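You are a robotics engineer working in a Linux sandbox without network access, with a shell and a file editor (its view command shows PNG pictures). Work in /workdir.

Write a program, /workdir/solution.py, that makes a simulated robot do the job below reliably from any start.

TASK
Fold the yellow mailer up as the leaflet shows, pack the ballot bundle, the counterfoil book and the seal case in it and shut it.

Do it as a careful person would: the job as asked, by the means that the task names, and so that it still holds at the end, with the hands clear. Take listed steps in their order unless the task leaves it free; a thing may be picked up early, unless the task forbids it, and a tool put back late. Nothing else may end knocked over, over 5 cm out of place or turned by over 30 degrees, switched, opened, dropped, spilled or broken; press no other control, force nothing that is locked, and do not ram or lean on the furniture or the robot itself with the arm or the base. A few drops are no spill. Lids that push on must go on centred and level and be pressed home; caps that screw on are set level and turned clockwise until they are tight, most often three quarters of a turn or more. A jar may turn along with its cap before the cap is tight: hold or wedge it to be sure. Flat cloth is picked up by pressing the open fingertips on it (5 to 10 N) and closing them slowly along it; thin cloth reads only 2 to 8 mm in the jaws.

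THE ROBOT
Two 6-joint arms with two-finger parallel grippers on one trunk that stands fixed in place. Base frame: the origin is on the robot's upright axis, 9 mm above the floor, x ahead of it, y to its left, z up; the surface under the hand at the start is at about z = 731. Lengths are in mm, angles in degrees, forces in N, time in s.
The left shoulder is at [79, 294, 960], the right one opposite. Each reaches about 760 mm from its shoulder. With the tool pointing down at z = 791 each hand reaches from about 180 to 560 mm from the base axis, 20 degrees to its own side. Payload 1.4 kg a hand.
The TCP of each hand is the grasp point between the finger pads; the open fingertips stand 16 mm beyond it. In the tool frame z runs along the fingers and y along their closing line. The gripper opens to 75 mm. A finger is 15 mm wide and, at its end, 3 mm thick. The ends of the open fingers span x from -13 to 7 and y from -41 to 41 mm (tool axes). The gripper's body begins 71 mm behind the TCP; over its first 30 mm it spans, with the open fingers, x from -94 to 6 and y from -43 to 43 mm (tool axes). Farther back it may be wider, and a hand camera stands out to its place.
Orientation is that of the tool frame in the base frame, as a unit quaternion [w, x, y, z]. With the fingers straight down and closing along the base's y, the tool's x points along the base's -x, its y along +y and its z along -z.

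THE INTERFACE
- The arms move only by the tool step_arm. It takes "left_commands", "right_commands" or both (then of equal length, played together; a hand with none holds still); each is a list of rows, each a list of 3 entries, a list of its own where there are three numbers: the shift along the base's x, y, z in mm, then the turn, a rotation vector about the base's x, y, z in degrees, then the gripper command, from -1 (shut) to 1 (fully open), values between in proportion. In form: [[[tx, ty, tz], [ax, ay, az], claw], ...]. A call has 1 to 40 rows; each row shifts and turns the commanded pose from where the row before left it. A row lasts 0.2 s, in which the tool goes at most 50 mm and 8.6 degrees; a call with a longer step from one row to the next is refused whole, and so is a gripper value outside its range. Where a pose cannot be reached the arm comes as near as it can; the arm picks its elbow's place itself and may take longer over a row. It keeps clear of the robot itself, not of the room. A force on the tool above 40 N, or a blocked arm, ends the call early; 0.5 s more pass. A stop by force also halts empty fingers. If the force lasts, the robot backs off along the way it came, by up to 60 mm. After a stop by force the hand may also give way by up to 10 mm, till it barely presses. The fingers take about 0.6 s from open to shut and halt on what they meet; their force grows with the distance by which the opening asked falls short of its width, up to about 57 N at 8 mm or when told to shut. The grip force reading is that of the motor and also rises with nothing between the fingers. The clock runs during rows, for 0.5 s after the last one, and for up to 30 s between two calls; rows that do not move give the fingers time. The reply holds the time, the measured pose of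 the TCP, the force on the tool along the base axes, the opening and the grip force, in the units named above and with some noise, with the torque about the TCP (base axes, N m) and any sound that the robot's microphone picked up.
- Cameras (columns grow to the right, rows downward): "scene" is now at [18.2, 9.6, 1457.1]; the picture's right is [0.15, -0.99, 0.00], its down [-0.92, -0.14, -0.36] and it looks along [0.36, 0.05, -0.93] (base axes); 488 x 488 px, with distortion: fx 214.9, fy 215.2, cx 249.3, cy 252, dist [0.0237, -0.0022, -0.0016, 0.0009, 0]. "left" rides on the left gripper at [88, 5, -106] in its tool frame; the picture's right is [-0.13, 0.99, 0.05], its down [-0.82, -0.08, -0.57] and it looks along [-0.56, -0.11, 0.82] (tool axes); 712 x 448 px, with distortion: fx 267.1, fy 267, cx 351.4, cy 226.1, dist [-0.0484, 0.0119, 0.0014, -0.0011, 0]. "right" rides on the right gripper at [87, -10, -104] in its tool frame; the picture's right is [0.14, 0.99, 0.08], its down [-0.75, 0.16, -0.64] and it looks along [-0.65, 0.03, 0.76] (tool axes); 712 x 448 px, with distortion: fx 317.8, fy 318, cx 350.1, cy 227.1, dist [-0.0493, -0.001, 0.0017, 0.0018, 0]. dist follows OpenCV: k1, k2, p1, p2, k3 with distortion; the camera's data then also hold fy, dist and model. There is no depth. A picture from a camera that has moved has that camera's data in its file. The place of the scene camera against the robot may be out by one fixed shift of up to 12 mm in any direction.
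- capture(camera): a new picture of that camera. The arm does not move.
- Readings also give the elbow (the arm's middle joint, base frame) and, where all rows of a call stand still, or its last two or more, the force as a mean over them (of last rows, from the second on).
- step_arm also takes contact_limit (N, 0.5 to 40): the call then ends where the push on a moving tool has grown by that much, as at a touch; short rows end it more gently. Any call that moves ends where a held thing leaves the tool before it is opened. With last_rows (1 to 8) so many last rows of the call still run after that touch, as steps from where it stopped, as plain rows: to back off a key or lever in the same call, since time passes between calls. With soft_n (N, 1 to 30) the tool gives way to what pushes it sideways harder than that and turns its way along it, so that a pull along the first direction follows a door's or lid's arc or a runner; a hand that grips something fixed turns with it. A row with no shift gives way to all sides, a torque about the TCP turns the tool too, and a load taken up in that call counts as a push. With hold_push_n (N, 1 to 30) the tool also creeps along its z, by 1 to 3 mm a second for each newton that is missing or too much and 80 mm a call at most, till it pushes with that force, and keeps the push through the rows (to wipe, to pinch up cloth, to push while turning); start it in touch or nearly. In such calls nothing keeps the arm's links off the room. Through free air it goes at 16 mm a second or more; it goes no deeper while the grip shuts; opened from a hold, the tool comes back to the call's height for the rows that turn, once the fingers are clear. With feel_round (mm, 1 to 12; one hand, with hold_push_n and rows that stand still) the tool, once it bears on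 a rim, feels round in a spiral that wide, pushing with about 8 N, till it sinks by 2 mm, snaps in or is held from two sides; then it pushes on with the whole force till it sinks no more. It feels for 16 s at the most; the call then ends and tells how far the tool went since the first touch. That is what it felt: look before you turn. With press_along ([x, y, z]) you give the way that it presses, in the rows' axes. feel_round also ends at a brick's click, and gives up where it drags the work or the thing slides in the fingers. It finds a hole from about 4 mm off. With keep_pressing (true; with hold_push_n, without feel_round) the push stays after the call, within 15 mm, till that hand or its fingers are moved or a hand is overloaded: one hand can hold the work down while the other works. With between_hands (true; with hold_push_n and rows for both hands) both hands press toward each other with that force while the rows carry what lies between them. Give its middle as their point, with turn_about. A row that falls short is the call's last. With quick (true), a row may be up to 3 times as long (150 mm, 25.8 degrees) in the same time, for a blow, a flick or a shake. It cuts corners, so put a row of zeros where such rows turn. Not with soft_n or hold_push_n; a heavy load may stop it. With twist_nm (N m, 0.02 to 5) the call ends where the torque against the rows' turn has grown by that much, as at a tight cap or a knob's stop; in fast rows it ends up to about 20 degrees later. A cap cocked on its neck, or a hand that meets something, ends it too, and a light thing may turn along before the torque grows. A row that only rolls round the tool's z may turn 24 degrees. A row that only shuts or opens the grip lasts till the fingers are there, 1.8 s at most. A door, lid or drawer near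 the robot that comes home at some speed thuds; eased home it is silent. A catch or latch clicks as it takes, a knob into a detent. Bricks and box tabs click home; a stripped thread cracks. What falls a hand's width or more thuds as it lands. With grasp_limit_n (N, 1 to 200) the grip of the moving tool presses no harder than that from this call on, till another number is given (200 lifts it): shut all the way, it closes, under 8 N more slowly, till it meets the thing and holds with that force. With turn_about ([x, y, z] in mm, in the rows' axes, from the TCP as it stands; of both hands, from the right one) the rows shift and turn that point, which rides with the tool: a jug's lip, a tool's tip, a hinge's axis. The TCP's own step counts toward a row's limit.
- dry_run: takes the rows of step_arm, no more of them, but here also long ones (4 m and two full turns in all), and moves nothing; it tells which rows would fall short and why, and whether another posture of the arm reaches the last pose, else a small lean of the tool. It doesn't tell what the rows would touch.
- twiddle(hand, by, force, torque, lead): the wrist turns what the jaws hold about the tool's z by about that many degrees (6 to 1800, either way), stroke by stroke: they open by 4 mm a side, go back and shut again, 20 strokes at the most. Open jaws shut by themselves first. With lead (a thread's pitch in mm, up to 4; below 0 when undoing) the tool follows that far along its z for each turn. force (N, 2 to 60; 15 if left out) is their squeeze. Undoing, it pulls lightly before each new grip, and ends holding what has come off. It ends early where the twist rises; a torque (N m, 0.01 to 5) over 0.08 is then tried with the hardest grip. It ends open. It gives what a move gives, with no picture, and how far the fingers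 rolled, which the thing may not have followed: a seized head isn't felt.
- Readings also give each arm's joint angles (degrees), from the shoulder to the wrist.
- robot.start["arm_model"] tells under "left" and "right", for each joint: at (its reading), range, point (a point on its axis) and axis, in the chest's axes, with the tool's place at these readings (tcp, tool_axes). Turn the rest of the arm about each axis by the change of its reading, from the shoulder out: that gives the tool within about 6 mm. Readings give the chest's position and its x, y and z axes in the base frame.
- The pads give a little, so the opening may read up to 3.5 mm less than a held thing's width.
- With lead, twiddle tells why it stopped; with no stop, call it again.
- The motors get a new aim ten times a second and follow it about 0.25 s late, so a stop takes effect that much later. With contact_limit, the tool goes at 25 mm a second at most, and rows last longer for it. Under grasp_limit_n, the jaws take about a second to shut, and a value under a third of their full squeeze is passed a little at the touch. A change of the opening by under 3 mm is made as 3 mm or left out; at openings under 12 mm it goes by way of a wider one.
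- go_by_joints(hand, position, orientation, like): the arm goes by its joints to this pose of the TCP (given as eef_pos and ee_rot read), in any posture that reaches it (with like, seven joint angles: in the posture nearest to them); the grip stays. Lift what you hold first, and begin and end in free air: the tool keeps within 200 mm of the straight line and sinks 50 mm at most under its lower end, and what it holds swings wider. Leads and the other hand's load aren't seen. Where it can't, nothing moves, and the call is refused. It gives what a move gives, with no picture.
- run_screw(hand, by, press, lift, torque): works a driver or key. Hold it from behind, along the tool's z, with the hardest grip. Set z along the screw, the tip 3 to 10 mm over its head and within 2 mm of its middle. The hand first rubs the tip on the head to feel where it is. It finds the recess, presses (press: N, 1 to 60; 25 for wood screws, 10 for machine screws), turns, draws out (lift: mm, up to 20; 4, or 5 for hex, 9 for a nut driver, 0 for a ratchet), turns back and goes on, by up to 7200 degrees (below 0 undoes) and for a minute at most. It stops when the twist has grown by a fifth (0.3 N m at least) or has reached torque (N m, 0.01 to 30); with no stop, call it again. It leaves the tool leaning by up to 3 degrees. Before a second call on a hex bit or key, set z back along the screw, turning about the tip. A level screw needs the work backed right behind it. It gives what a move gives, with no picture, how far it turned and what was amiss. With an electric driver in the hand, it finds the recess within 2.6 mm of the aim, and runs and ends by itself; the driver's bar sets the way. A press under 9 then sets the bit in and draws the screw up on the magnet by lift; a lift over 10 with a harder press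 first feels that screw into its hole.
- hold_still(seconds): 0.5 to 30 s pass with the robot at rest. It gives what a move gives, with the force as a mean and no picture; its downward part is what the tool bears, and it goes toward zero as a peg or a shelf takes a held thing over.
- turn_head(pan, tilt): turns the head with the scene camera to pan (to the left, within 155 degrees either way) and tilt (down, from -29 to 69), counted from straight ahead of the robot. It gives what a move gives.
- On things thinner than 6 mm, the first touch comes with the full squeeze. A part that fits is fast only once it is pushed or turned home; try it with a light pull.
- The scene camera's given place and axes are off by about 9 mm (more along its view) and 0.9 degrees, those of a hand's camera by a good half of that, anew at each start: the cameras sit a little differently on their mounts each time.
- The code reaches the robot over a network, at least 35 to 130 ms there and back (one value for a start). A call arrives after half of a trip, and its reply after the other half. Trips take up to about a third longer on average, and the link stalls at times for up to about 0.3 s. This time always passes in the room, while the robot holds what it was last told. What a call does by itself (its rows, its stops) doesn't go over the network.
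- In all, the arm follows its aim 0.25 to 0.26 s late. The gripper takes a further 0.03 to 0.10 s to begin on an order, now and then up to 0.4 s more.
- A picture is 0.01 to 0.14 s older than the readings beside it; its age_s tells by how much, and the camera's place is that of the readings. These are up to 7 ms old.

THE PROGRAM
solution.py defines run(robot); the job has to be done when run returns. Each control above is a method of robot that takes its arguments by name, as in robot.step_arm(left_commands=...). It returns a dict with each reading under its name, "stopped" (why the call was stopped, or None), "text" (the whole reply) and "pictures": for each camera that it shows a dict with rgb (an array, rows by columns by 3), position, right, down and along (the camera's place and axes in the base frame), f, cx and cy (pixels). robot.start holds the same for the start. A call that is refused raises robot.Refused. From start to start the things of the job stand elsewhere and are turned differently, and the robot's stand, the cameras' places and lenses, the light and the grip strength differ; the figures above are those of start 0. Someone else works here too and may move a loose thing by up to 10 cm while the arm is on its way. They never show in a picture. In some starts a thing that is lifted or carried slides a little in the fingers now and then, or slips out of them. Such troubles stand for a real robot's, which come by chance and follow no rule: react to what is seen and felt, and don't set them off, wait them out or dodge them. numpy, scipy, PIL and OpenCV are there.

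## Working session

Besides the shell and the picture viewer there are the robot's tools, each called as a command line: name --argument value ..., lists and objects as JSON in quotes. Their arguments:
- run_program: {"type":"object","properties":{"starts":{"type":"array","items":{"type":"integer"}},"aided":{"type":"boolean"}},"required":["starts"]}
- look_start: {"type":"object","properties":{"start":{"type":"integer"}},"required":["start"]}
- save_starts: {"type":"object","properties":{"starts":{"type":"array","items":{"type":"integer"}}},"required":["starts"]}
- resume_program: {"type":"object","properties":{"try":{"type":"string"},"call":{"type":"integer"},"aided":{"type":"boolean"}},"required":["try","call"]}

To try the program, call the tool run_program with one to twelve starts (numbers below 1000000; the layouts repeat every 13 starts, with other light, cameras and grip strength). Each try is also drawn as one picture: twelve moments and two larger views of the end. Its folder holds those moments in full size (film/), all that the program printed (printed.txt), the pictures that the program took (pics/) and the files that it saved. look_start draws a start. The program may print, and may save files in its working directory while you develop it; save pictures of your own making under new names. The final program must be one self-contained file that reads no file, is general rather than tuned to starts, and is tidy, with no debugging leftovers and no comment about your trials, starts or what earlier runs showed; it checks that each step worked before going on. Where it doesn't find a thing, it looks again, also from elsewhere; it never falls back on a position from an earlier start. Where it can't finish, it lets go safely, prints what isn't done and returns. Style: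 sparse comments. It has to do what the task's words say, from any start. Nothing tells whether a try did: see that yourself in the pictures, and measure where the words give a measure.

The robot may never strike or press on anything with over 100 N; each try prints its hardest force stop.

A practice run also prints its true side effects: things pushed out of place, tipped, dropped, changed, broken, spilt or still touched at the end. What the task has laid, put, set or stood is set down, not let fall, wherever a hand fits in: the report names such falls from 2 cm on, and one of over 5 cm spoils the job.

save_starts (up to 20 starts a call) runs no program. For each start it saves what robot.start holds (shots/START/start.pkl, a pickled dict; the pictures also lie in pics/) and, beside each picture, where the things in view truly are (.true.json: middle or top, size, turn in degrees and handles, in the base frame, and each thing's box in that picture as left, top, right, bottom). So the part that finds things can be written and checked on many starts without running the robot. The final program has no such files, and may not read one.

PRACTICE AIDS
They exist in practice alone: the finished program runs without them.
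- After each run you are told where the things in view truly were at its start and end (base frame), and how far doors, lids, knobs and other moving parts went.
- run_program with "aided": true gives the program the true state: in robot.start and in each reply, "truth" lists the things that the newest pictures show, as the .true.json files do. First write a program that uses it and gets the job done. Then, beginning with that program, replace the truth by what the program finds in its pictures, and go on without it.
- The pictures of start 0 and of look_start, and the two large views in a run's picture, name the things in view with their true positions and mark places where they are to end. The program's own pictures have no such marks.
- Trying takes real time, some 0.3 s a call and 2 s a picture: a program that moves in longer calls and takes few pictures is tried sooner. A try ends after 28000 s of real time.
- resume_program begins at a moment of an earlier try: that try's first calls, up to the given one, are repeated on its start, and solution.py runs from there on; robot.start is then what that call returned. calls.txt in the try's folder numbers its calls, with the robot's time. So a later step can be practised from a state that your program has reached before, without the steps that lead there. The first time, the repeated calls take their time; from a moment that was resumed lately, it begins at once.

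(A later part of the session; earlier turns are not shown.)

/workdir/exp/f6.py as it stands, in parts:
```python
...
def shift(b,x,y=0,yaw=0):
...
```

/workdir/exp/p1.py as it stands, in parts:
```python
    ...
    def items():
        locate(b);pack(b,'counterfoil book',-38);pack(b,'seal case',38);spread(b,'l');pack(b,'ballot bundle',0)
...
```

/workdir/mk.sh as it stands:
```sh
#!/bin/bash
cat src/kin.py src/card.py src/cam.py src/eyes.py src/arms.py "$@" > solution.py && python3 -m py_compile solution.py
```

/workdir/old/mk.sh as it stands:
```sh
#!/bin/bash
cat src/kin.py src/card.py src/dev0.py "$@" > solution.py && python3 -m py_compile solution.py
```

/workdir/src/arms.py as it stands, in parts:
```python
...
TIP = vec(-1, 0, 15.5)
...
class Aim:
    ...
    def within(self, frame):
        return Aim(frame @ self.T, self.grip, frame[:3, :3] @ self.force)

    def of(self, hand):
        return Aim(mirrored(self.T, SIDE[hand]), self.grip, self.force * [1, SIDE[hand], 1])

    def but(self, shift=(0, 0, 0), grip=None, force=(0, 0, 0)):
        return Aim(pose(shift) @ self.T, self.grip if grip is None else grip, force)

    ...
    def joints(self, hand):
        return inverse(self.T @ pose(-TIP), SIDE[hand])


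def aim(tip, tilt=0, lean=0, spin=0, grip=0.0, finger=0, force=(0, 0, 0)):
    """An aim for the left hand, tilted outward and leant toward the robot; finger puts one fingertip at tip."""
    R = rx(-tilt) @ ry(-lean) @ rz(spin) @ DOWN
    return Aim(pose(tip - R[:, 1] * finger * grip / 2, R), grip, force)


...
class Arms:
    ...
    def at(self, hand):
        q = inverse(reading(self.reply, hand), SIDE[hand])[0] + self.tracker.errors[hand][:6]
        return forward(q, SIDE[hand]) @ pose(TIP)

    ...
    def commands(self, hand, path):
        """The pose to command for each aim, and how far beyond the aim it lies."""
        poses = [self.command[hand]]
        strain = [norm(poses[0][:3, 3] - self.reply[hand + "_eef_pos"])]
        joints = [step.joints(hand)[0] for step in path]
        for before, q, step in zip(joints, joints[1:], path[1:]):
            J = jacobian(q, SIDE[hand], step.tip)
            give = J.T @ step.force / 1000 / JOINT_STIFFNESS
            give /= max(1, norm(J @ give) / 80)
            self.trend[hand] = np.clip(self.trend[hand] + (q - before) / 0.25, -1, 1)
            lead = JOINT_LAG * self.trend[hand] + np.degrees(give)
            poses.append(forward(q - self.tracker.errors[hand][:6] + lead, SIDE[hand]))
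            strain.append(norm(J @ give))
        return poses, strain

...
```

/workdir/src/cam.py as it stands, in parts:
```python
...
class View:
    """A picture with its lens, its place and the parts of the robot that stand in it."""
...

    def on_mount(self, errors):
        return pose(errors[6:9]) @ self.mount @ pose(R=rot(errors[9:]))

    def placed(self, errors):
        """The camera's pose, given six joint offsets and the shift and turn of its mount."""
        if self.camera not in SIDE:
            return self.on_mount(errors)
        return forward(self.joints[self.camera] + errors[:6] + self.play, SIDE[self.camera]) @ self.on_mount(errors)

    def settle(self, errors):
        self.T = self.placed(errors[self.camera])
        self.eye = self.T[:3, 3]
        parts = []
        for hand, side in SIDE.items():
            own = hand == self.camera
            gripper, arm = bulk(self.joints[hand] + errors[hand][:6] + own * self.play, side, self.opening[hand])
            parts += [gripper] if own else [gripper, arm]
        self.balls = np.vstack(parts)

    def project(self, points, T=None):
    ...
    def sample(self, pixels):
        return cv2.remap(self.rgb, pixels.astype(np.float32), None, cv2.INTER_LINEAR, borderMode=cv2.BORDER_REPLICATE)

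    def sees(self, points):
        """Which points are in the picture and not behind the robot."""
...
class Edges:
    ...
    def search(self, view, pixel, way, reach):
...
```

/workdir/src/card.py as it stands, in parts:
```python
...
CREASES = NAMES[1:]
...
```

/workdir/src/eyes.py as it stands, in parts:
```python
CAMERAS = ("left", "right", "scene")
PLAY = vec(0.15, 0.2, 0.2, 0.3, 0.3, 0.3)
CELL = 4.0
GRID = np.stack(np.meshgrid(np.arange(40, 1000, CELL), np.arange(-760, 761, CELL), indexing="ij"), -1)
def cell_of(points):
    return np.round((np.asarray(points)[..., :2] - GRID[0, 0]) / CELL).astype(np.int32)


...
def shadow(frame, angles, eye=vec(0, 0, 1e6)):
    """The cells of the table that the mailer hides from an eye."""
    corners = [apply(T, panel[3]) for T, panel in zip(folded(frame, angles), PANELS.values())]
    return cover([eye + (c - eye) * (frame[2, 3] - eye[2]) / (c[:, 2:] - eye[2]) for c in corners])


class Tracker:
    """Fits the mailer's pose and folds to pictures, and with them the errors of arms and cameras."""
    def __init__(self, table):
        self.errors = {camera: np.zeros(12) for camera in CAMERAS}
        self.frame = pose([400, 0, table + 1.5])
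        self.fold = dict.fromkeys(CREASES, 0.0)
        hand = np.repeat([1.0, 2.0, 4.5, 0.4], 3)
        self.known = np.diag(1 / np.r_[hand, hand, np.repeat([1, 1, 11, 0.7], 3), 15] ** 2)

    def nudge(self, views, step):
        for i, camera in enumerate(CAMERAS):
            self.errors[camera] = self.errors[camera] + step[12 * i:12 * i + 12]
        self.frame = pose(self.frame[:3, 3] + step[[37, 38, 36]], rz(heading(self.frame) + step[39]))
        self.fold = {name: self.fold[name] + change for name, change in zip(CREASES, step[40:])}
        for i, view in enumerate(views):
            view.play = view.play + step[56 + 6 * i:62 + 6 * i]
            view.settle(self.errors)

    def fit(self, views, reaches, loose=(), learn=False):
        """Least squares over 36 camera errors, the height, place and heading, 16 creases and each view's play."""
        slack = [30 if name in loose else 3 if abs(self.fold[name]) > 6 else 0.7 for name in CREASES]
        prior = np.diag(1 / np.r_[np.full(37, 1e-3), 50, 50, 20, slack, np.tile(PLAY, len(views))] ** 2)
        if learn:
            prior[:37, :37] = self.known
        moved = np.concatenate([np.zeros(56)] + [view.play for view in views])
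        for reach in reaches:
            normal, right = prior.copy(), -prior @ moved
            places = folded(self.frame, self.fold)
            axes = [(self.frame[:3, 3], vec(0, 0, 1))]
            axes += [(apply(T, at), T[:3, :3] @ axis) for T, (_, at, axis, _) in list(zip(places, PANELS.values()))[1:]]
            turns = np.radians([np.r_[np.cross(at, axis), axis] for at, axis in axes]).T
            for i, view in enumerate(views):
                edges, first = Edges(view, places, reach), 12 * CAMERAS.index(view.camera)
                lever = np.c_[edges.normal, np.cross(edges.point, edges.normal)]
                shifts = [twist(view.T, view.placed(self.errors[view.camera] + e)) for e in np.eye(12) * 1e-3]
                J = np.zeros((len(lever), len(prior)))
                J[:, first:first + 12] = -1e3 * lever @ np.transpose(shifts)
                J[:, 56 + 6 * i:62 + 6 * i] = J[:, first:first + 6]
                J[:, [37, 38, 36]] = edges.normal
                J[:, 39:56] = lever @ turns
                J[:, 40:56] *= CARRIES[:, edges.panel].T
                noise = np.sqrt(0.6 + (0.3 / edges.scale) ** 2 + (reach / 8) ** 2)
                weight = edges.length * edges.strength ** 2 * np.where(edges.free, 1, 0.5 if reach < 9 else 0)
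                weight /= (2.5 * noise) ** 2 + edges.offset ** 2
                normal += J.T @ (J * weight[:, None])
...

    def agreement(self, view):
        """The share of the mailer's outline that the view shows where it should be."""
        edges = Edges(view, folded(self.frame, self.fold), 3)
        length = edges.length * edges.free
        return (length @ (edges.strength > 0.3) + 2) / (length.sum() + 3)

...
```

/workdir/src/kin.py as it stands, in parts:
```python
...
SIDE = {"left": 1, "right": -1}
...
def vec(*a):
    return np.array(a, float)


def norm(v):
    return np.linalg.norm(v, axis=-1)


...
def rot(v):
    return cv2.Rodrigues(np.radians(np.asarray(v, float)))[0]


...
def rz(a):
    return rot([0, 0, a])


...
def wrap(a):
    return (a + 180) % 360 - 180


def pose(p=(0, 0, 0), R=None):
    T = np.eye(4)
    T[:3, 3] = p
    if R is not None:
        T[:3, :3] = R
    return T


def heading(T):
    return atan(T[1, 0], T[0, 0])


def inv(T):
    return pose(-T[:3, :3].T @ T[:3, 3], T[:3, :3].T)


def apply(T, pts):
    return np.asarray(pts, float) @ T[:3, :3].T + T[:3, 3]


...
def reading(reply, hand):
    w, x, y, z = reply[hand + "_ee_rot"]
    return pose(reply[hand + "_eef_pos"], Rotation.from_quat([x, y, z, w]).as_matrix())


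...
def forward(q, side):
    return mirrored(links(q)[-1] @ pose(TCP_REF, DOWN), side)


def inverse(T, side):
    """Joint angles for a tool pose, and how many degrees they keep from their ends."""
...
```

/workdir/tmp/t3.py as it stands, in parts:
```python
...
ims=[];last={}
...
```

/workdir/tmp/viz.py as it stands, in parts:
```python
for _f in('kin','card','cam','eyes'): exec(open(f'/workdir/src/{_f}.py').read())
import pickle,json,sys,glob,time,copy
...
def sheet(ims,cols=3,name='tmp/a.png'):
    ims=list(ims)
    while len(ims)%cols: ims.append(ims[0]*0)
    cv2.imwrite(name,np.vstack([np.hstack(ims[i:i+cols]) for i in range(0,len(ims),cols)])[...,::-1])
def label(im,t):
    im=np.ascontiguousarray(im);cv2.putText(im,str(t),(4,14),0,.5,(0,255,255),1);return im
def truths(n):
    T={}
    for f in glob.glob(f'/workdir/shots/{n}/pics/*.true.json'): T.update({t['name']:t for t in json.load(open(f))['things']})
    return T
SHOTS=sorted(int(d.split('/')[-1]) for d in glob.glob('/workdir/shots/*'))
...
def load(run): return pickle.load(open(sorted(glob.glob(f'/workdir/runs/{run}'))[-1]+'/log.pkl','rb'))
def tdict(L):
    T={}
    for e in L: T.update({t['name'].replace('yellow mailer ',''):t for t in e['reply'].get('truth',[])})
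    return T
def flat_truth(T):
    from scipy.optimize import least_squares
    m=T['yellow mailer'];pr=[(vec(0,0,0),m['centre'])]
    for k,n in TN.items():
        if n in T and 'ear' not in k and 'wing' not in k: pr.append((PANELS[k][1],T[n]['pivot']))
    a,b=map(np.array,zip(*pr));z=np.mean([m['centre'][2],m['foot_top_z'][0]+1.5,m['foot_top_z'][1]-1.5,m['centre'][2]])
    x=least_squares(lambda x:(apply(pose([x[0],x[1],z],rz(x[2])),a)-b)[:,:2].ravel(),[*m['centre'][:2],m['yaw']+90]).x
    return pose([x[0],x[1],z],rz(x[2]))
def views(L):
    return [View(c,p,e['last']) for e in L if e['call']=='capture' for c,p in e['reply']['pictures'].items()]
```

```bash
cd /workdir && python3 - <<'E'
import re
def sub(f,a,b):
    s=open(f).read();assert s.count(a)==1,(f,a,s.count(a));open(f,'w').write(s.replace(a,b))
sub('src/cam.py','''        """The camera's pose, given six joint offsets and the shift and turn of its mount."""
        if self.camera not in SIDE:
            return self.on_mount(errors)
        return forward(self.joints[self.camera] + errors[:6] + self.play, SIDE[self.camera]) @ self.on_mount(errors)
''','''        """The camera's pose, given six joint offsets, the shift and turn of its mount and the shoulder's shift."""
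        T = pose(errors[6:9]) @ self.mount @ pose(R=rot(errors[9:12]))
        if self.camera not in SIDE:
            return T
        return pose(errors[12:]) @ forward(self.joints[self.camera] + errors[:6] + self.play, SIDE[self.camera]) @ T
''')
sub('src/cam.py','''    def on_mount(self, errors):
        return pose(errors[6:9]) @ self.mount @ pose(R=rot(errors[9:]))

''','')
sub('src/cam.py','''            parts += [gripper] if own else [gripper, arm]
''','''            parts.append(np.vstack([gripper] if own else [gripper, arm]) + [*errors[hand][12:], 0])
''')
s=open('src/eyes.py').read()
s=s.replace("PLAY = vec(0.15, 0.2, 0.2, 0.3, 0.3, 0.3)","PLAY = vec(0.15, 0.1, 0.1, 0.12, 0.12, 0.12)")
s=s.replace("np.zeros(12) for","np.zeros(15) for")
s=s.replace('''        hand = np.repeat([1.0, 2.0, 4.5, 0.4], 3)
        self.known = np.diag(1 / np.r_[hand, hand, np.repeat([1, 1, 11, 0.7], 3), 15] ** 2)''','''        hand = np.r_[np.repeat([0.45, 2, 4.5, 0.35], 3), 8, 3, 2]
        self.known = np.diag(1 / np.r_[hand, hand, np.repeat([1, 1, 9, 0.6, 1], 3), 15] ** 2)''')
s=s.replace("step[12 * i:12 * i + 12]","step[15 * i:15 * i + 15]").replace("[37, 38, 36]","[46, 47, 45]").replace("step[39]","step[48]").replace("step[40:]","step[49:]")
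s=s.replace("56 + 6 * i:62 + 6 * i","65 + 6 * i:71 + 6 * i").replace("over 36 camera","over 45 camera").replace("np.full(37,","np.full(46,").replace(":37",":46").replace("np.zeros(56)","np.zeros(65)")
s=s.replace("12 * CAMERAS","15 * CAMERAS").replace("np.eye(12)","np.eye(15)").replace("first + 12","first + 15").replace("39:56","48:65").replace("40:56","49:65").replace("[40:]","[49:]")
open('src/eyes.py','w').write(s)
sub('src/arms.py','''        q = inverse(reading(self.reply, hand), SIDE[hand])[0] + self.tracker.errors[hand][:6]
        return forward(q, SIDE[hand]) @ pose(TIP)''','''        errors, q = self.tracker.errors[hand], inverse(reading(self.reply, hand), SIDE[hand])[0]
        return pose(errors[12:]) @ forward(q + errors[:6], SIDE[hand]) @ pose(TIP)''')
sub('src/arms.py','''        joints = [step.joints(hand)[0] for step in path]''','''        joints = [step.but(-self.tracker.errors[hand][12:]).joints(hand)[0] for step in path]''')
E
cat > tmp/u2.py <<'E'
exec(open('tmp/viz.py').read());exec(open('src/arms.py').read())
TEST=[aim([400,42,0],14,25),aim([550,160,0],12,14),aim([400,105,20],0,33),aim([460,140,140],55,-3,88),aim([280,28,0],30,29,-90),aim([560,106,0],57,10)]
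def tips(tr,B):
    return np.array([[apply(inv(B)@B@inv(tr.frame),(pose(tr.errors[h][12:])@forward(A.within(pose([0,0,741])).of(h).joints(h)[0]+tr.errors[h][:6],s)@pose(TIP))[:3,3])@B[:3,:3].T for A in TEST] for h,s in SIDE.items()])
R=[]
for n in map(int,sys.argv[1:]):
    L=load(f'069_start{n}');B=flat_truth(tdict(L));out=[]
    for sel in (range(10),(0,1,2,5,6),(0,2,5)):
        V=views(L);V=[V[0]]+[V[1+2*i+k] for i in sel for k in(0,1)]
        tr=Tracker(740)
        for v in V: v.settle(tr.errors)
        tr.search(V[0]);tr.fit([V[0]],(20,12,8));tr.fit(V,(50,40,30,20,12,8,5,3,3),learn=True)
        out.append(tips(tr,B))
        if len(sel)==5: print(n,tr.frame[:3,3]-B[:3,3],'%.2f'%heading(inv(B)@tr.frame),tr.errors['left'],min(tr.agreement(v) for v in V).round(2),np.sqrt(np.diag(np.linalg.inv(tr.known)))[6:9])
    R.append([o-out[0] for o in out[1:]])
R=np.array(R);print(np.sqrt((R**2).mean((0,2,3))),abs(R).max((0,2,3)))
E
(python3 tmp/u2.py 1 2 3 4 5 6 & python3 tmp/u2.py 7 21 48 10 11 12; wait)
```

```text
1 [-3.8  1.5  1.8] 0.26 [-0.5  0.1  0.4  1.9  0.4  0.5  2.3 -4.1  6.8  0.4  0.1  0.2  3.8  1.2 -0.6] 0.94 [0.8 1.1 2.2]
2 [3.2 0.1 0.4] 0.32 [-0.4 -0.1  0.   1.7  0.5  1.3 -2.9 -3.4 -2.4 -0.  -0.1 -0.1  8.1  1.1  0.8] 0.97 [1.1 1.2 2.4]
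3 [ 2.3 -2.9  1.3] -0.33 [-0.3 -0.2  0.1 -1.2 -1.4 -2.5  9.9  3.  -7.1  0.1  0.   0.1 -2.4  1.7  1.4] 0.97 [0.8 1.1 2.1]
4 [-6.1  1.4  2.4] 0.07 [-0.1  0.   0.1 -1.  -0.2 -0.9 -6.5 -0.6  6.2 -0.2 -0.1 -0.  -8.6  1.1 -0.7] 0.98 [0.8 1.1 2.2]
5 [-0.9 -3.9  1.5] -0.11 [-0.  -0.  -0.1 -2.1 -0.7  0.9 -0.9 -1.7 -1.2 -0.1  0.   0.  -8.3 -0.   0.2] 0.96 [0.8 1.1 2.2]
6 [-3.1 -2.1 -0.6] 0.12 [ 0.3  0.2  0.3 -1.3  1.4  1.8 -5.5  4.1  9.1 -0.2 -0.3 -0.4 -6.  -0.7 -1.1] 0.97 [0.8 1.1 2.1]
[[0.5 1.1 1.3]
 [0.8 2.4 2.5]] [[1.3 2.2 2.2]
 [2.1 4.8 4.2]]
7 [-5.1 -0.9  2.7] -0.25 [-0.7  0.   0.1  1.3 -1.9  4.1  1.4 -1.6 -0.9 -0.1 -0.2 -0.2  0.6  4.2  0.6] 0.98 [0.9 1.1 2.2]
21 [5.4 0.9 0.4] 0.04 [ 0.3 -0.1 -0.1 -0.2  1.6 -1.4 -2.7 -4.7  3.7 -0.  -0.2 -0.   2.9 -0.5  0.2] 0.96 [0.8 1.1 2.1]
48 [0.1 2.9 0.6] 0.37 [ 0.7  0.   0.   1.1  4.   0.6 -0.7 -0.6  5.2 -0.3  0.   0.   2.6 -1.8  0.2] 0.97 [0.8 1.1 2.1]
10 [11.9 -0.2 -0.5] -0.24 [ 0.3 -0.1  0.3 -1.7  1.9 -3.7 -0.7 -3.9  5.9  0.2 -0.1  0.1  5.3 -2.8  0.9] 0.97 [0.9 1.2 2.2]
11 [3.7 2.7 1.3] 0.08 [  0.2  -0.2   0.   -3.5   0.9  -1.   -2.1   4.3   2.2  -0.5   0.1   0.1 -10.    0.3   0.8] 0.97 [1.  1.3 2.4]
12 [ 7.9 -0.5 -0.5] -0.13 [-0.1  0.   0.1 -1.3  0.3  1.4  2.5 -5.1 -1.7  0.3 -0.1 -0.   2.3  1.6  0.2] 0.96 [0.9 1.1 2.4]
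[[0.5 0.6 0.7]
 [0.7 2.2 2.1]] [[1.1 1.5 1.3]
 [2.  3.7 3.9]]
```

```bash
cd /workdir && cat > tmp/u3.py <<'E'
exec(open('tmp/viz.py').read())
D={}
for n in map(int,sys.argv[2:]):
    L=load(f'069_start{n}');V=views(L)[:21];tr=Tracker(740)
    for v in V: v.settle(tr.errors)
    tr.search(V[0]);tr.fit([V[0]],(20,12,8));tr.fit(V,(50,40,30,20,12,8,5,3,3),learn=True)
    D[n]=(tr,V)
pickle.dump(D,open(f'tmp/C{sys.argv[1]}.pkl','wb'))
E
(python3 tmp/u3.py 0 1 2 3 4 5 6 & python3 tmp/u3.py 1 7 21 48 10 11 12; wait)
cat > tmp/u4.py <<'E'
exec(open('tmp/viz.py').read())
D={**pickle.load(open('tmp/C0.pkl','rb')),**pickle.load(open('tmp/C1.pkl','rb'))};ims=[]
for n in (1,3,6,12):
    tr,V=D[n]
    for h in SIDE:
        W=[v for v in V if v.camera==h];W=[W[i] for i in(0,1,2,5,6)];v=W[0];m=np.max([w.rgb for w in W],0);e=tr.errors[h]
        M=pose(e[6:9])@v.mount@pose(R=rot(e[9:12]))
        for s in(1,-1):
            P=v.project(np.array([[5,s*37.5,16],[-7,s*37.5,16],[5,s*40.5,16],[5,s*37.5,0]]),M);c=P[0].round()
            im=cv2.resize(cv2.getRectSubPix((255*(m/255)**.6).astype(np.uint8),(61,61),tuple(c)),None,fx=5,fy=5,interpolation=cv2.INTER_CUBIC)
            for p,col in zip(P,((0,255,0),(255,0,0),(0,0,255),(0,255,255))): cv2.circle(im,tuple(((p-c+30.5)*5).astype(int).tolist()),2,col,-1)
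            ims.append(label(im,f'{n} {h} {c}'))
sheet(ims,4)
E
python3 tmp/u4.py
```

```text
(no output)
```

View /workdir/tmp/a.png

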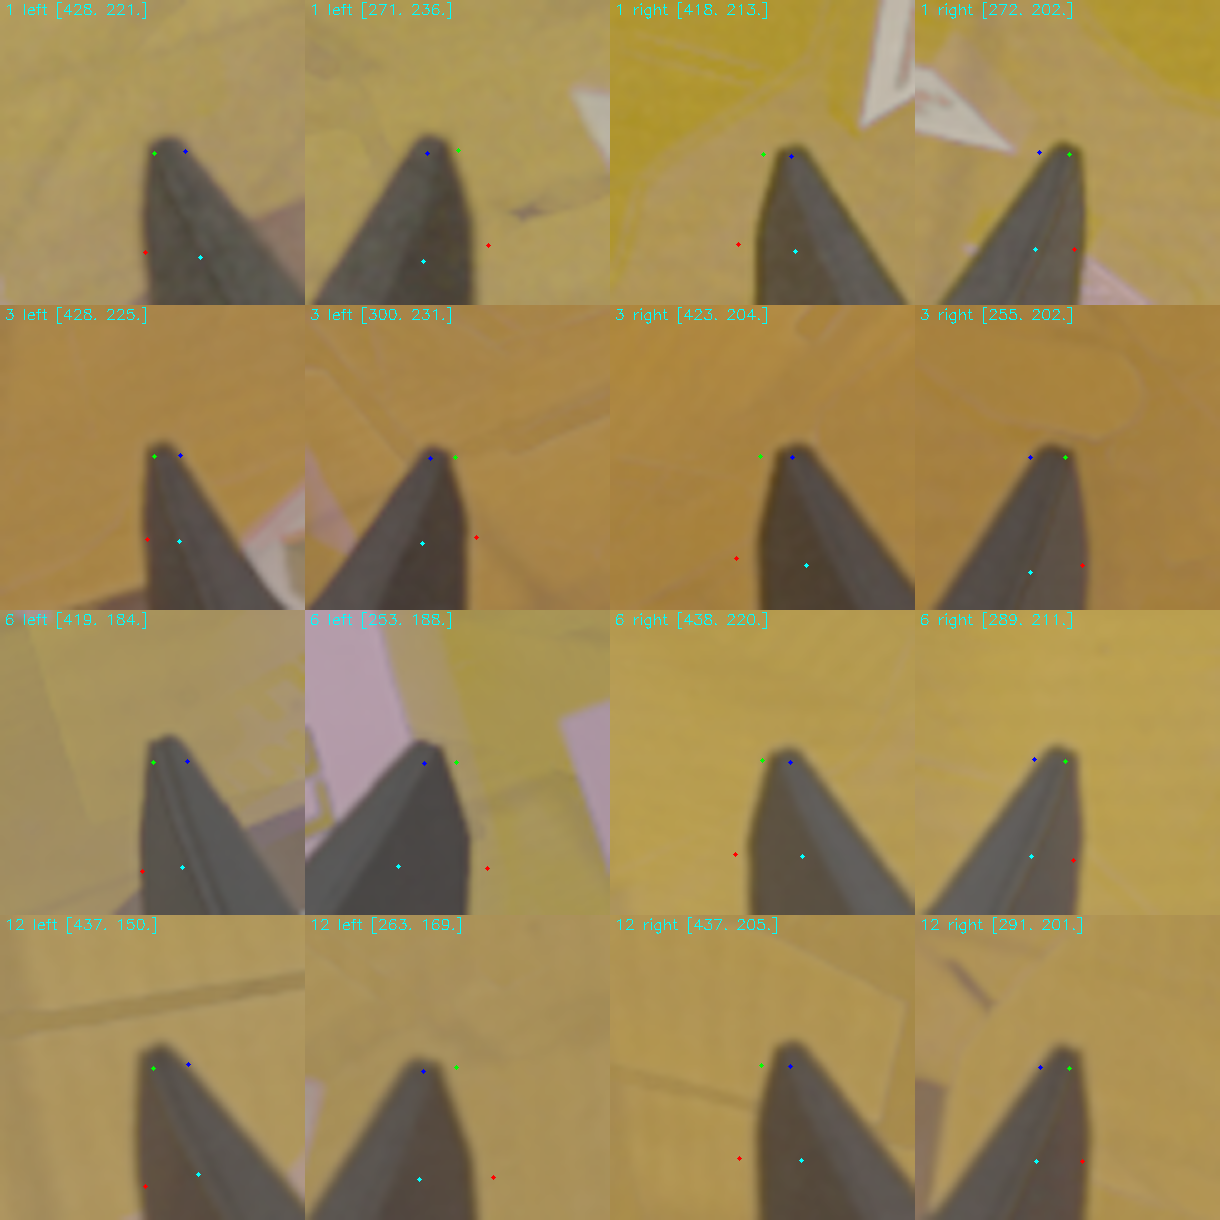

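```bash
cd /workdir && python3 - <<'E'
def sub(f,a,b):
    s=open(f).read();assert s.count(a)==1,(f,a,s.count(a));open(f,'w').write(s.replace(a,b))
sub('src/cam.py','''    def placed(self, errors):''','''    def on_mount(self, errors):
        return pose(errors[6:9]) @ self.mount @ pose(R=rot(errors[9:12]))

    def placed(self, errors):''')
sub('src/cam.py','''        T = pose(errors[6:9]) @ self.mount @ pose(R=rot(errors[9:12]))
        if self.camera not in SIDE:
            return T
        return pose(errors[12:]) @ forward(self.joints[self.camera] + errors[:6] + self.play, SIDE[self.camera]) @ T
''','''        if self.camera not in SIDE:
            return self.on_mount(errors)
        tool = forward(self.joints[self.camera] + errors[:6] + self.play, SIDE[self.camera])
        return pose(errors[12:]) @ tool @ self.on_mount(errors)
''')
sub('src/eyes.py','''    def agreement(self, view):''','''    def fit_fingertips(self, views):
        """Ties a hand camera to its open fingertips, the apexes of what stays dark in all of its views."""
        view, light = views[0], np.max([v.rgb[..., :2].mean(-1) for v in views], 0).astype(np.uint8)
        for side in (1, -1):
            errors, first, tip = self.errors[view.camera], 15 * CAMERAS.index(view.camera), APEX * [1, side, 1]
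            guess, *beside = [view.project(tip, view.on_mount(errors + e)) for e in np.eye(16, 15, -1) * 1e-3]
            patch = cv2.resize(cv2.getRectSubPix(light, (41, 41), guess), None, fx=4, fy=4)
            blobs = ndimage.label(patch < cv2.threshold(patch, 0, 1, cv2.THRESH_OTSU)[0])[0]
            rows, columns = np.nonzero(np.isin(blobs, blobs[-1]) & (blobs > 0))
            if len(rows) < 200:
                continue
            miss = vec(columns[rows < rows.min() + 6].mean() + 0.5, rows.min()) / 4 - 20.5
            if norm(miss) < 12:
                J = np.zeros((2, 46))
                J[:, first:first + 15] = 1e3 * (beside - guess).T
                self.known += J.T @ J / 0.25
                self.nudge([], np.r_[np.linalg.solve(self.known, J.T @ miss / 0.25), np.zeros(19)])
                self.misses.append(miss)

    def agreement(self, view):''')
sub('src/eyes.py','CELL = 4.0','APEX = vec(6, 39.5, 16.5)\nCELL = 4.0')
E
sed -i 's/        out.append(tips(tr,B))/        tr.misses=[];[tr.fit_fingertips([v for v in V if v.camera==h]) for h in SIDE];[v.settle(tr.errors) for v in V];tr.fit(V,(3,3));out.append(tips(tr,B))\n        if len(sel)==10: print(np.ravel(tr.misses))/' tmp/u2.py
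(python3 tmp/u2.py 1 2 3 4 5 6 & python3 tmp/u2.py 7 21 48 10 11 12; wait)
```

```text
[-1.3 -1.  -0.1 -0.5  2.2  0.   1.3  0.5]
1 [-4.4  0.7  2.7] 0.18 [-0.4 -0.1  0.4  2.1  0.4  0.5  1.7 -4.1  7.3  0.4  0.1  0.1  4.1  0.9 -0.1] 0.94 [0.4 0.5 0.5]
[-3.4 -5.2 -0.6  0.5  0.8  0.  -5.9  1.8]
2 [2.6 1.6 1.8] 0.32 [-0.4 -0.3  0.1  1.8  0.4  1.5 -3.4 -1.8 -6.1 -0.  -0.3  0.1  9.1  0.7 -0.8] 0.97 [0.5 0.6 0.5]
[-1.8 -0.8  0.3 -0.2  2.9  0.   0.2  0.5]
3 [ 2.  -1.9  1.9] -0.33 [-0.3 -0.2  0.1 -1.3 -1.4 -2.3 10.5  4.1 -9.5  0.1 -0.   0.2 -1.6  1.5  0.5] 0.98 [0.5 0.5 0.6]
[-0.8  1.5 -0.7  0.8  3.8  0.2  2.  -2.5]
4 [-5.5  0.6  0.7] 0.12 [-0.1  0.1 -0.  -1.1 -0.3 -0.7 -6.8 -0.4  9.7 -0.2 -0.2  0.1 -9.6  2.4  0.2] 0.97 [0.4 0.5 0.6]
[-1.  -0.8 -1.2 -0.2  1.6 -0.5  1.7 -0.2]
5 [-1.3 -4.2  2. ] -0.13 [ 0.  -0.2 -0.  -1.9 -0.7  0.9 -1.4 -1.2 -0.6 -0.1  0.   0.1 -8.4 -0.   0.5] 0.97 [0.4 0.5 0.6]
[-1.7 -2.8 -1.8  0.   1.  -0.2  1.6  0. ]
6 [-4.1 -2.8  0.5] 0.05 [ 0.3 -0.   0.5 -1.1  1.2  2.  -6.7  4.6  9.8 -0.3 -0.4 -0.2 -6.  -1.  -0.5] 0.97 [0.4 0.5 0.5]
[[0.5 0.6 0.5]
 [0.6 0.8 0.7]] [[1.3 1.8 1.2]
 [1.3 2.3 2.5]]
[-0.9  1.5 -0.3 -0.2  2.4  0.2  1.3 -1.5]
7 [-5.2 -1.6  2.6] -0.21 [-0.6  0.1  0.1  1.2 -1.8  4.1  1.6 -1.4  0.4 -0.  -0.2 -0.3 -0.1  4.3  1.5] 0.98 [0.4 0.5 0.5]
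[-1.6 -1.8 -0.5 -0.2  1.6 -1.   0.3 -0.5]
21 [4.7 0.8 1.5] 0.03 [ 0.3 -0.3  0.  -0.   1.6 -1.4 -3.  -4.4  2.9 -0.  -0.2 -0.   3.  -1.   0.2] 0.96 [0.4 0.5 0.5]
[-2.5 -4.  -0.5  0.8  2.1 -1.2  0.8  0.2]
48 [-0.5  3.1  1.3] 0.33 [ 0.7 -0.1  0.1  1.2  3.9  0.9 -1.2  0.5  4.5 -0.3 -0.2  0.3  3.  -2.2  0.1] 0.96 [0.5 0.5 0.5]
[-3.1 -1.8  0.2 -1.8 -1.1 -1.2  0.7  0.2]
10 [11.2 -0.   0.8] -0.22 [ 0.4 -0.3  0.3 -1.6  1.9 -4.  -0.8 -3.4  4.2  0.2  0.1 -0.1  5.7 -3.5  0.5] 0.97 [0.5 0.5 0.6]
[-1.2  2.  -0.2  0.2  1.3 -3.8 -0.3  0. ]
11 [3.5 0.8 1.6] 0.14 [  0.3  -0.2  -0.2  -3.6   0.9  -0.7  -2.    4.6   4.5  -0.5   0.    0.1 -11.6   0.3   2.2] 0.97 [0.5 0.5 0.6]
[-3.2 -1.8 -0.7  1.5  2.  -2.5  0.3  0.2]
12 [ 7.5 -1.1  1. ] -0.12 [-0.1 -0.   0.  -1.3  0.3  1.9  2.6 -3.6 -2.   0.3 -0.3  0.4  1.9  1.1  0.8] 0.96 [0.4 0.5 0.5]
[[0.5 0.6 0.5]
 [0.6 1.1 1.1]] [[1.  1.7 1.1]
 [2.1 3.6 2.3]]
```

```bash
cd /workdir && sed -i '/self.misses/d' src/eyes.py && cat > tmp/u5.py <<'E'
exec(open('tmp/viz.py').read())
D={**pickle.load(open('tmp/C0.pkl','rb')),**pickle.load(open('tmp/C1.pkl','rb'))};ims=[]
for n,(tr,V) in D.items():
    v=V[0];z=tr.frame[2,3]
    X,Y=np.meshgrid(np.arange(1000,100,-3.),np.arange(800,-800,-3.),indexing='ij')
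    im=v.sample(v.project(np.stack([X,Y,X*0+z],-1)));im=(255*(im/255.)**.7).astype(np.uint8)
    for x in range(200,1000,200):
        for y in range(-600,601,200): cv2.circle(im,((800-y)//3,(1000-x)//3),2 if (x,y)!=(400,0) else 4,(0,255,255),-1)
    ims.append(label(im,f'{n%13}'))
sheet(ims,3)
E
python3 tmp/u5.py
```

```text
(no output)
```

View /workdir/tmp/a.png

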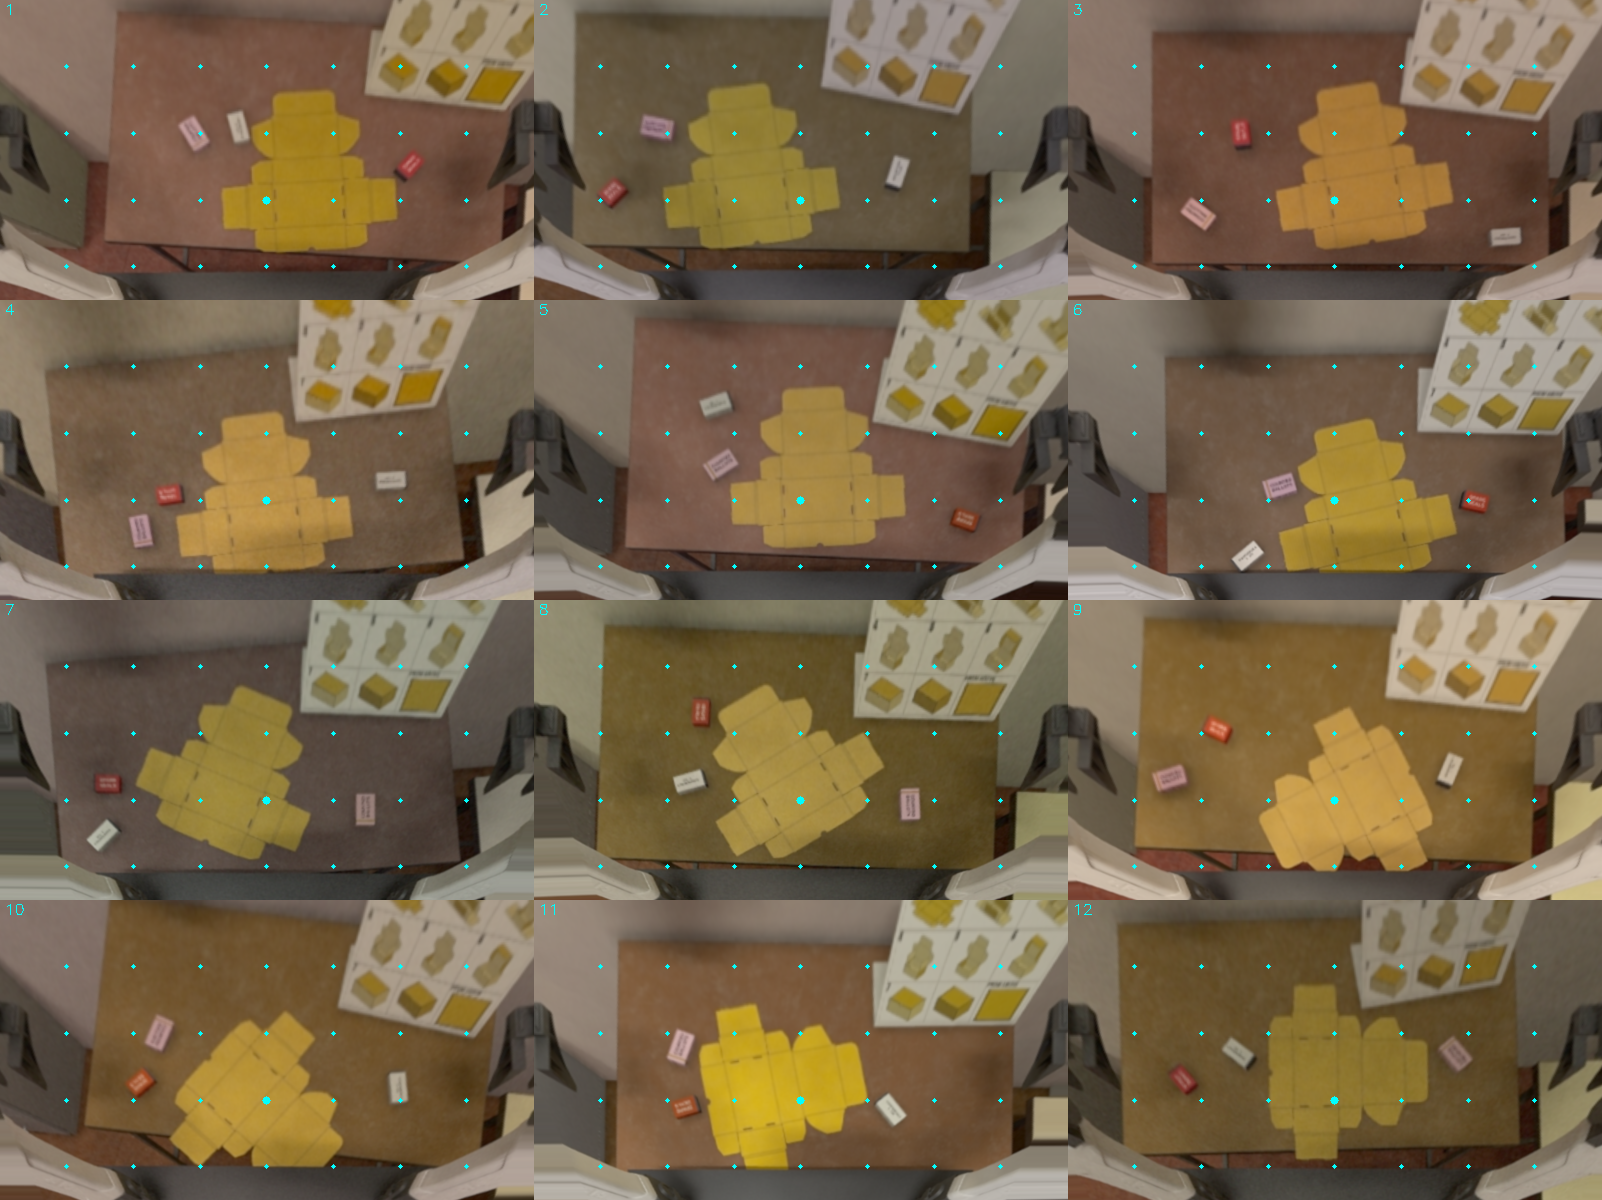

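```bash
cd /workdir && cat > tmp/u6.py <<'E'
exec(open('tmp/viz.py').read())
D={**pickle.load(open('tmp/C0.pkl','rb')),**pickle.load(open('tmp/C1.pkl','rb'))}
S=[]
for n,(tr,V) in D.items():
    L=load(f'069_start{n}');T=tdict(L);G=tr.frame@inv(flat_truth(T))
    S.append((f'r{n}',V,{k:G@pose(T[k]['centre'],rz(T[k]['yaw'])) for k in('ballot bundle','counterfoil book','seal case')},tr.frame))
for n in SHOTS:
    s=pickle.load(open(f'shots/{n}/start.pkl','rb'));T=truths(n);V=[View(c,s['pictures'][c],s) for c in('scene','left','right')];tr=Tracker(740)
    for v in V: v.settle(tr.errors)
    m=T['yellow mailer']
    S.append((f's{n}',V,{k:pose(T[k]['centre'],rz(T[k]['yaw'])) for k in('ballot bundle','counterfoil book','seal case') if k in T},pose(m['centre'],rz(m['yaw']+90))))
pickle.dump(S,open('tmp/S.pkl','wb'))
g=np.stack(np.meshgrid(np.linspace(-25,25,11),np.linspace(-14,14,7),[8]),-1).reshape(1,-1,3);R={}
for n,V,I,B in S:
    for v in V:
        for k,T in I.items():
            P=apply(T,g)
            if v.sees(P).all() and norm(P[0,0]-v.eye)<(1200 if v.camera=='scene' else 420):
                c=np.log(v.sample(v.project(P))[0]+12).mean(0);t=np.median(np.log(v.sample(v.project(apply(T,g*[4,6,-1])))[0]+12),0)
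                R.setdefault((k,v.camera=='scene'),[]).append([c@[1,-2,1],c@[1,-1,0],c@[0,-1,1],c[2],(c-t)[2],(c-t)[1],(c-t)@[1,-1,0],t@[1,-1,0]])
np.set_printoptions(precision=2)
for k,r in sorted(R.items()): print(k,len(r));print(np.percentile(r,[0,5,50,95,100],axis=0))
E
python3 tmp/u6.py
```

```text
('ballot bundle', False) 30
[[ 0.16  0.2  -0.07  4.14  0.22 -0.02 -0.14  0.19]
 [ 0.19  0.2  -0.05  4.17  0.35  0.04 -0.11  0.21]
 [ 0.31  0.26  0.01  4.63  0.78  0.41 -0.    0.29]
 [ 0.4   0.33  0.12  4.89  1.2   0.66  0.04  0.4 ]
 [ 0.41  0.34  0.13  5.    1.36  0.75  0.06  0.43]]
('ballot bundle', True) 24
[[ 0.16  0.21 -0.2   4.15  0.45 -0.   -0.22  0.17]
 [ 0.18  0.23 -0.15  4.24  0.47  0.12 -0.17  0.19]
 [ 0.28  0.3  -0.01  4.63  0.67  0.42 -0.01  0.34]
 [ 0.41  0.38  0.09  4.77  0.99  0.65  0.07  0.43]
 [ 0.44  0.38  0.11  4.84  1.19  0.67  0.13  0.51]]
('counterfoil book', False) 31
[[-0.17 -0.01 -0.24  4.08  0.4   0.29 -0.36  0.17]
 [-0.15  0.   -0.23  4.19  0.47  0.34 -0.32  0.18]
 [-0.08  0.07 -0.14  4.73  0.89  0.69 -0.17  0.27]
 [ 0.02  0.13 -0.06  5.02  1.22  0.94 -0.1   0.36]
 [ 0.05  0.14 -0.03  5.07  1.25  1.01 -0.05  0.44]]
('counterfoil book', True) 23
[[-0.14 -0.01 -0.2   4.47  0.74  0.42 -0.36  0.1 ]
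 [-0.14 -0.01 -0.2   4.55  0.76  0.52 -0.33  0.15]
 [-0.08  0.06 -0.13  4.83  1.    0.79 -0.2   0.27]
 [ 0.04  0.13 -0.05  5.03  1.24  0.94 -0.12  0.42]
 [ 0.07  0.14 -0.04  5.09  1.28  0.99 -0.06  0.43]]
('seal case', False) 25
[[-0.31  0.31 -0.65  3.37 -0.15 -0.28  0.12  0.15]
 [ 0.1   0.48 -0.62  3.64 -0.07 -0.23  0.15  0.16]
 [ 0.58  0.69 -0.13  4.08  0.18 -0.02  0.38  0.26]
 [ 0.77  0.85 -0.01  4.45  0.47  0.25  0.56  0.44]
 [ 0.8   0.87  0.05  4.51  0.72  0.31  0.59  0.46]]
('seal case', True) 23
[[ 0.04  0.54 -0.63  3.2  -0.39 -0.36  0.11  0.18]
 [ 0.16  0.55 -0.58  3.41 -0.24 -0.33  0.2   0.2 ]
 [ 0.55  0.69 -0.22  4.01  0.21  0.04  0.43  0.33]
 [ 0.82  0.88 -0.02  4.22  0.49  0.25  0.49  0.45]
 [ 0.84  0.88 -0.01  4.28  0.64  0.33  0.5   0.45]]
```

```bash
cd /workdir && cat > src/items.py <<'E'


ITEMS = {"ballot bundle": vec(90, 54), "counterfoil book": vec(90, 46), "seal case": vec(75, 48)}


def from_above(view, height):
    """The logarithm of a view's colours on the table's grid, and the cells that it sees."""
    points = np.dstack([GRID, np.full(GRID.shape[:2], height)])
    ahead = (points - view.eye) @ view.T[:3, 2] > 20
    return np.log(view.sample(view.project(points)) + 12), view.sees(points) & ahead


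def find_item(view, name, table, where):
    """The pose of the patch that has an item's size and colour, and how clearly it stands out."""
    colour, seen = from_above(view, table + 14)
    seen &= ndimage.distance_transform_edt(~where) < 18
    if not (seen & where).any():
        return None, 0
    window = ndimage.find_objects(seen.astype(int))[0]
    colour, where = colour[window], (where & seen)[window]
    ground = cv2.medianBlur((colour * 45).astype(np.uint8), 41) / 45
    red, green, blue = np.moveaxis(colour - ground, -1, 0)
    odd = np.maximum(2.5 * (red - green), blue - 0.2) if name == "seal case" else blue
    odd = np.tanh(2 * np.maximum(odd, 0))
    best = None, 0
    for turn in range(0, 180, 5):
        u, v = np.moveaxis((GRID[:33, :33] - GRID[16, 16]) @ rz(turn)[:2, :2], -1, 0)
        ends, sides = abs(u) - ITEMS[name][0] / 2, abs(v) - ITEMS[name][1] / 2
        out = np.maximum(ends, sides)
        masks = [np.clip(-out / CELL, 0, 1)] + [(abs(out - 7) < 5) & (edge > 0) & (s * along > 0)
                                                for edge, along in ((ends, u), (sides, v)) for s in (1, -1)]
        inside, *beside = [cv2.filter2D(odd, -1, mask / mask.sum()) for mask in masks]
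        red, green, blue = np.moveaxis(cv2.filter2D(colour, -1, (out < -8) / (out < -8).sum()), -1, 0)
        pink, reddish = red - 1.5 * green + 0.5 * blue - 0.14, red - green - 0.46
        fits = {"ballot bundle": np.minimum(pink, -reddish), "counterfoil book": -pink, "seal case": reddish}[name]
        score = (inside - (np.max(beside, 0) + np.mean(beside, 0)) / 2) * np.clip(0.6 + fits / 0.1, 0, 1) * where
        if score.max() > best[1]:
            best = pose([*GRID[window].reshape(-1, 2)[score.argmax()], table], rz(turn)), score.max()
    return best


def bare_table(view, frame, angles):
    """The cells of even colour that join the mailer's surroundings."""
    colour, seen = from_above(view, frame[2, 3])
    rough = norm(np.dstack(np.gradient(cv2.GaussianBlur(colour, (0, 0), 1), axis=(0, 1))))
    around = abs(ndimage.distance_transform_edt(~shadow(frame, angles)) - 10) < 5
    around &= seen & (GRID[..., 0] > frame[0, 3])
    tint = colour - np.median(colour[around], 0)
    even = seen & (rough < 0.035) & (np.ptp(tint, axis=-1) < 0.16) & (abs(tint.mean(-1) + 0.1) < 0.5)
    patches = ndimage.label(ndimage.binary_opening(ndimage.median_filter(even, 3), iterations=2))[0]
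    return np.isin(patches, patches[around]) & (patches > 0)
E
sed -i "s/for _f in('kin','card','cam','eyes')/for _f in('kin','card','cam','eyes','items')/" tmp/viz.py
sed -i 's#src/eyes.py#src/eyes.py src/items.py#' mk.sh
cat > tmp/u7.py <<'E'
exec(open('tmp/viz.py').read())
S=pickle.load(open('tmp/S.pkl','rb'));ims=[]
for n,V,I,B in S[:12]:
    v=V[0];t0=time.time();o=[]
    bare=bare_table(v,B,dict.fromkeys(CREASES,0.));c=np.exp(from_above(v,B[2,3])[0])-12;im=(255*(c.clip(0)/255)**.7).astype(np.uint8);im[bare^ndimage.binary_erosion(bare)]=(0,255,0)
    for k,T in I.items():
        F,s=find_item(v,k,B[2,3]-1.5,np.ones(GRID.shape[:2],bool));F2,s2=find_item(v,k,B[2,3]-1.5,norm(GRID-T[:2,3])>60)
        o.append(f'{(inv(T)@F)[:2,3].round()} {wrap(2*heading(inv(T)@F))/2:.0f} {s:.2f}/{s2:.2f}')
        if F2 is not None: cv2.circle(im,tuple(cell_of(F2[:2,3])[::-1].tolist()),4,(0,0,255))
    print(n,' | '.join(o),round(time.time()-t0,1));ims.append(label(im[::-1,::-1],n))
sheet(ims,4)
E
python3 tmp/u7.py
```

```text
r1 [-1. -0.] 4 0.76/0.48 | [6. 0.] -0 0.82/0.57 | [5. 0.] 3 0.70/0.57 5.2
r2 [ 1. -1.] -4 0.67/0.13 | [3. 2.] -2 0.82/0.59 | [ 0. -3.] -35 0.56/0.27 5.2
r3 [-2.  2.] 1 0.80/0.30 | [ 7. -2.] -4 0.80/0.61 | [-0. -2.] 18 0.58/0.28 5.4
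r4 [-0. -0.] 0 0.78/0.11 | [6. 3.] -4 0.75/0.60 | [-0.  1.] 26 0.61/0.61 5.5
r5 [ 2. -2.] 2 0.70/0.36 | [2. 4.] 1 0.70/0.60 | [3. 3.] 9 0.52/0.13 5.7
r6 [-0. -0.] -2 0.77/0.24 | [-1. -1.] -10 0.76/0.61 | [ 5. -2.] -21 0.63/0.46 5.6
r7 [ 1. -1.] 0 0.74/0.14 | [0. 1.] -5 0.81/0.60 | [10. -0.] 21 0.57/0.00 5.6
r21 [ 4. -3.] 13 0.64/0.25 | [5. 2.] 9 0.71/0.63 | [ 6. -0.] 13 0.55/0.22 5.7
r48 [2. 1.] -3 0.78/0.18 | [ 5. -1.] 3 0.87/0.59 | [953. 224.] -69 0.59/0.59 5.7
r10 [ 1. -2.] -2 0.61/0.27 | [ 8. -2.] 10 0.63/0.62 | [1. 4.] -31 0.55/0.28 5.8
r11 [1. 1.] 0 0.68/0.16 | [ 1. -3.] -9 0.67/0.63 | [4. 3.] -7 0.53/0.01 5.8
r12 [ 2. -3.] 0 0.61/0.12 | [3. 1.] -3 0.78/0.58 | [ 9. -1.] 0 0.58/0.53 5.7
```

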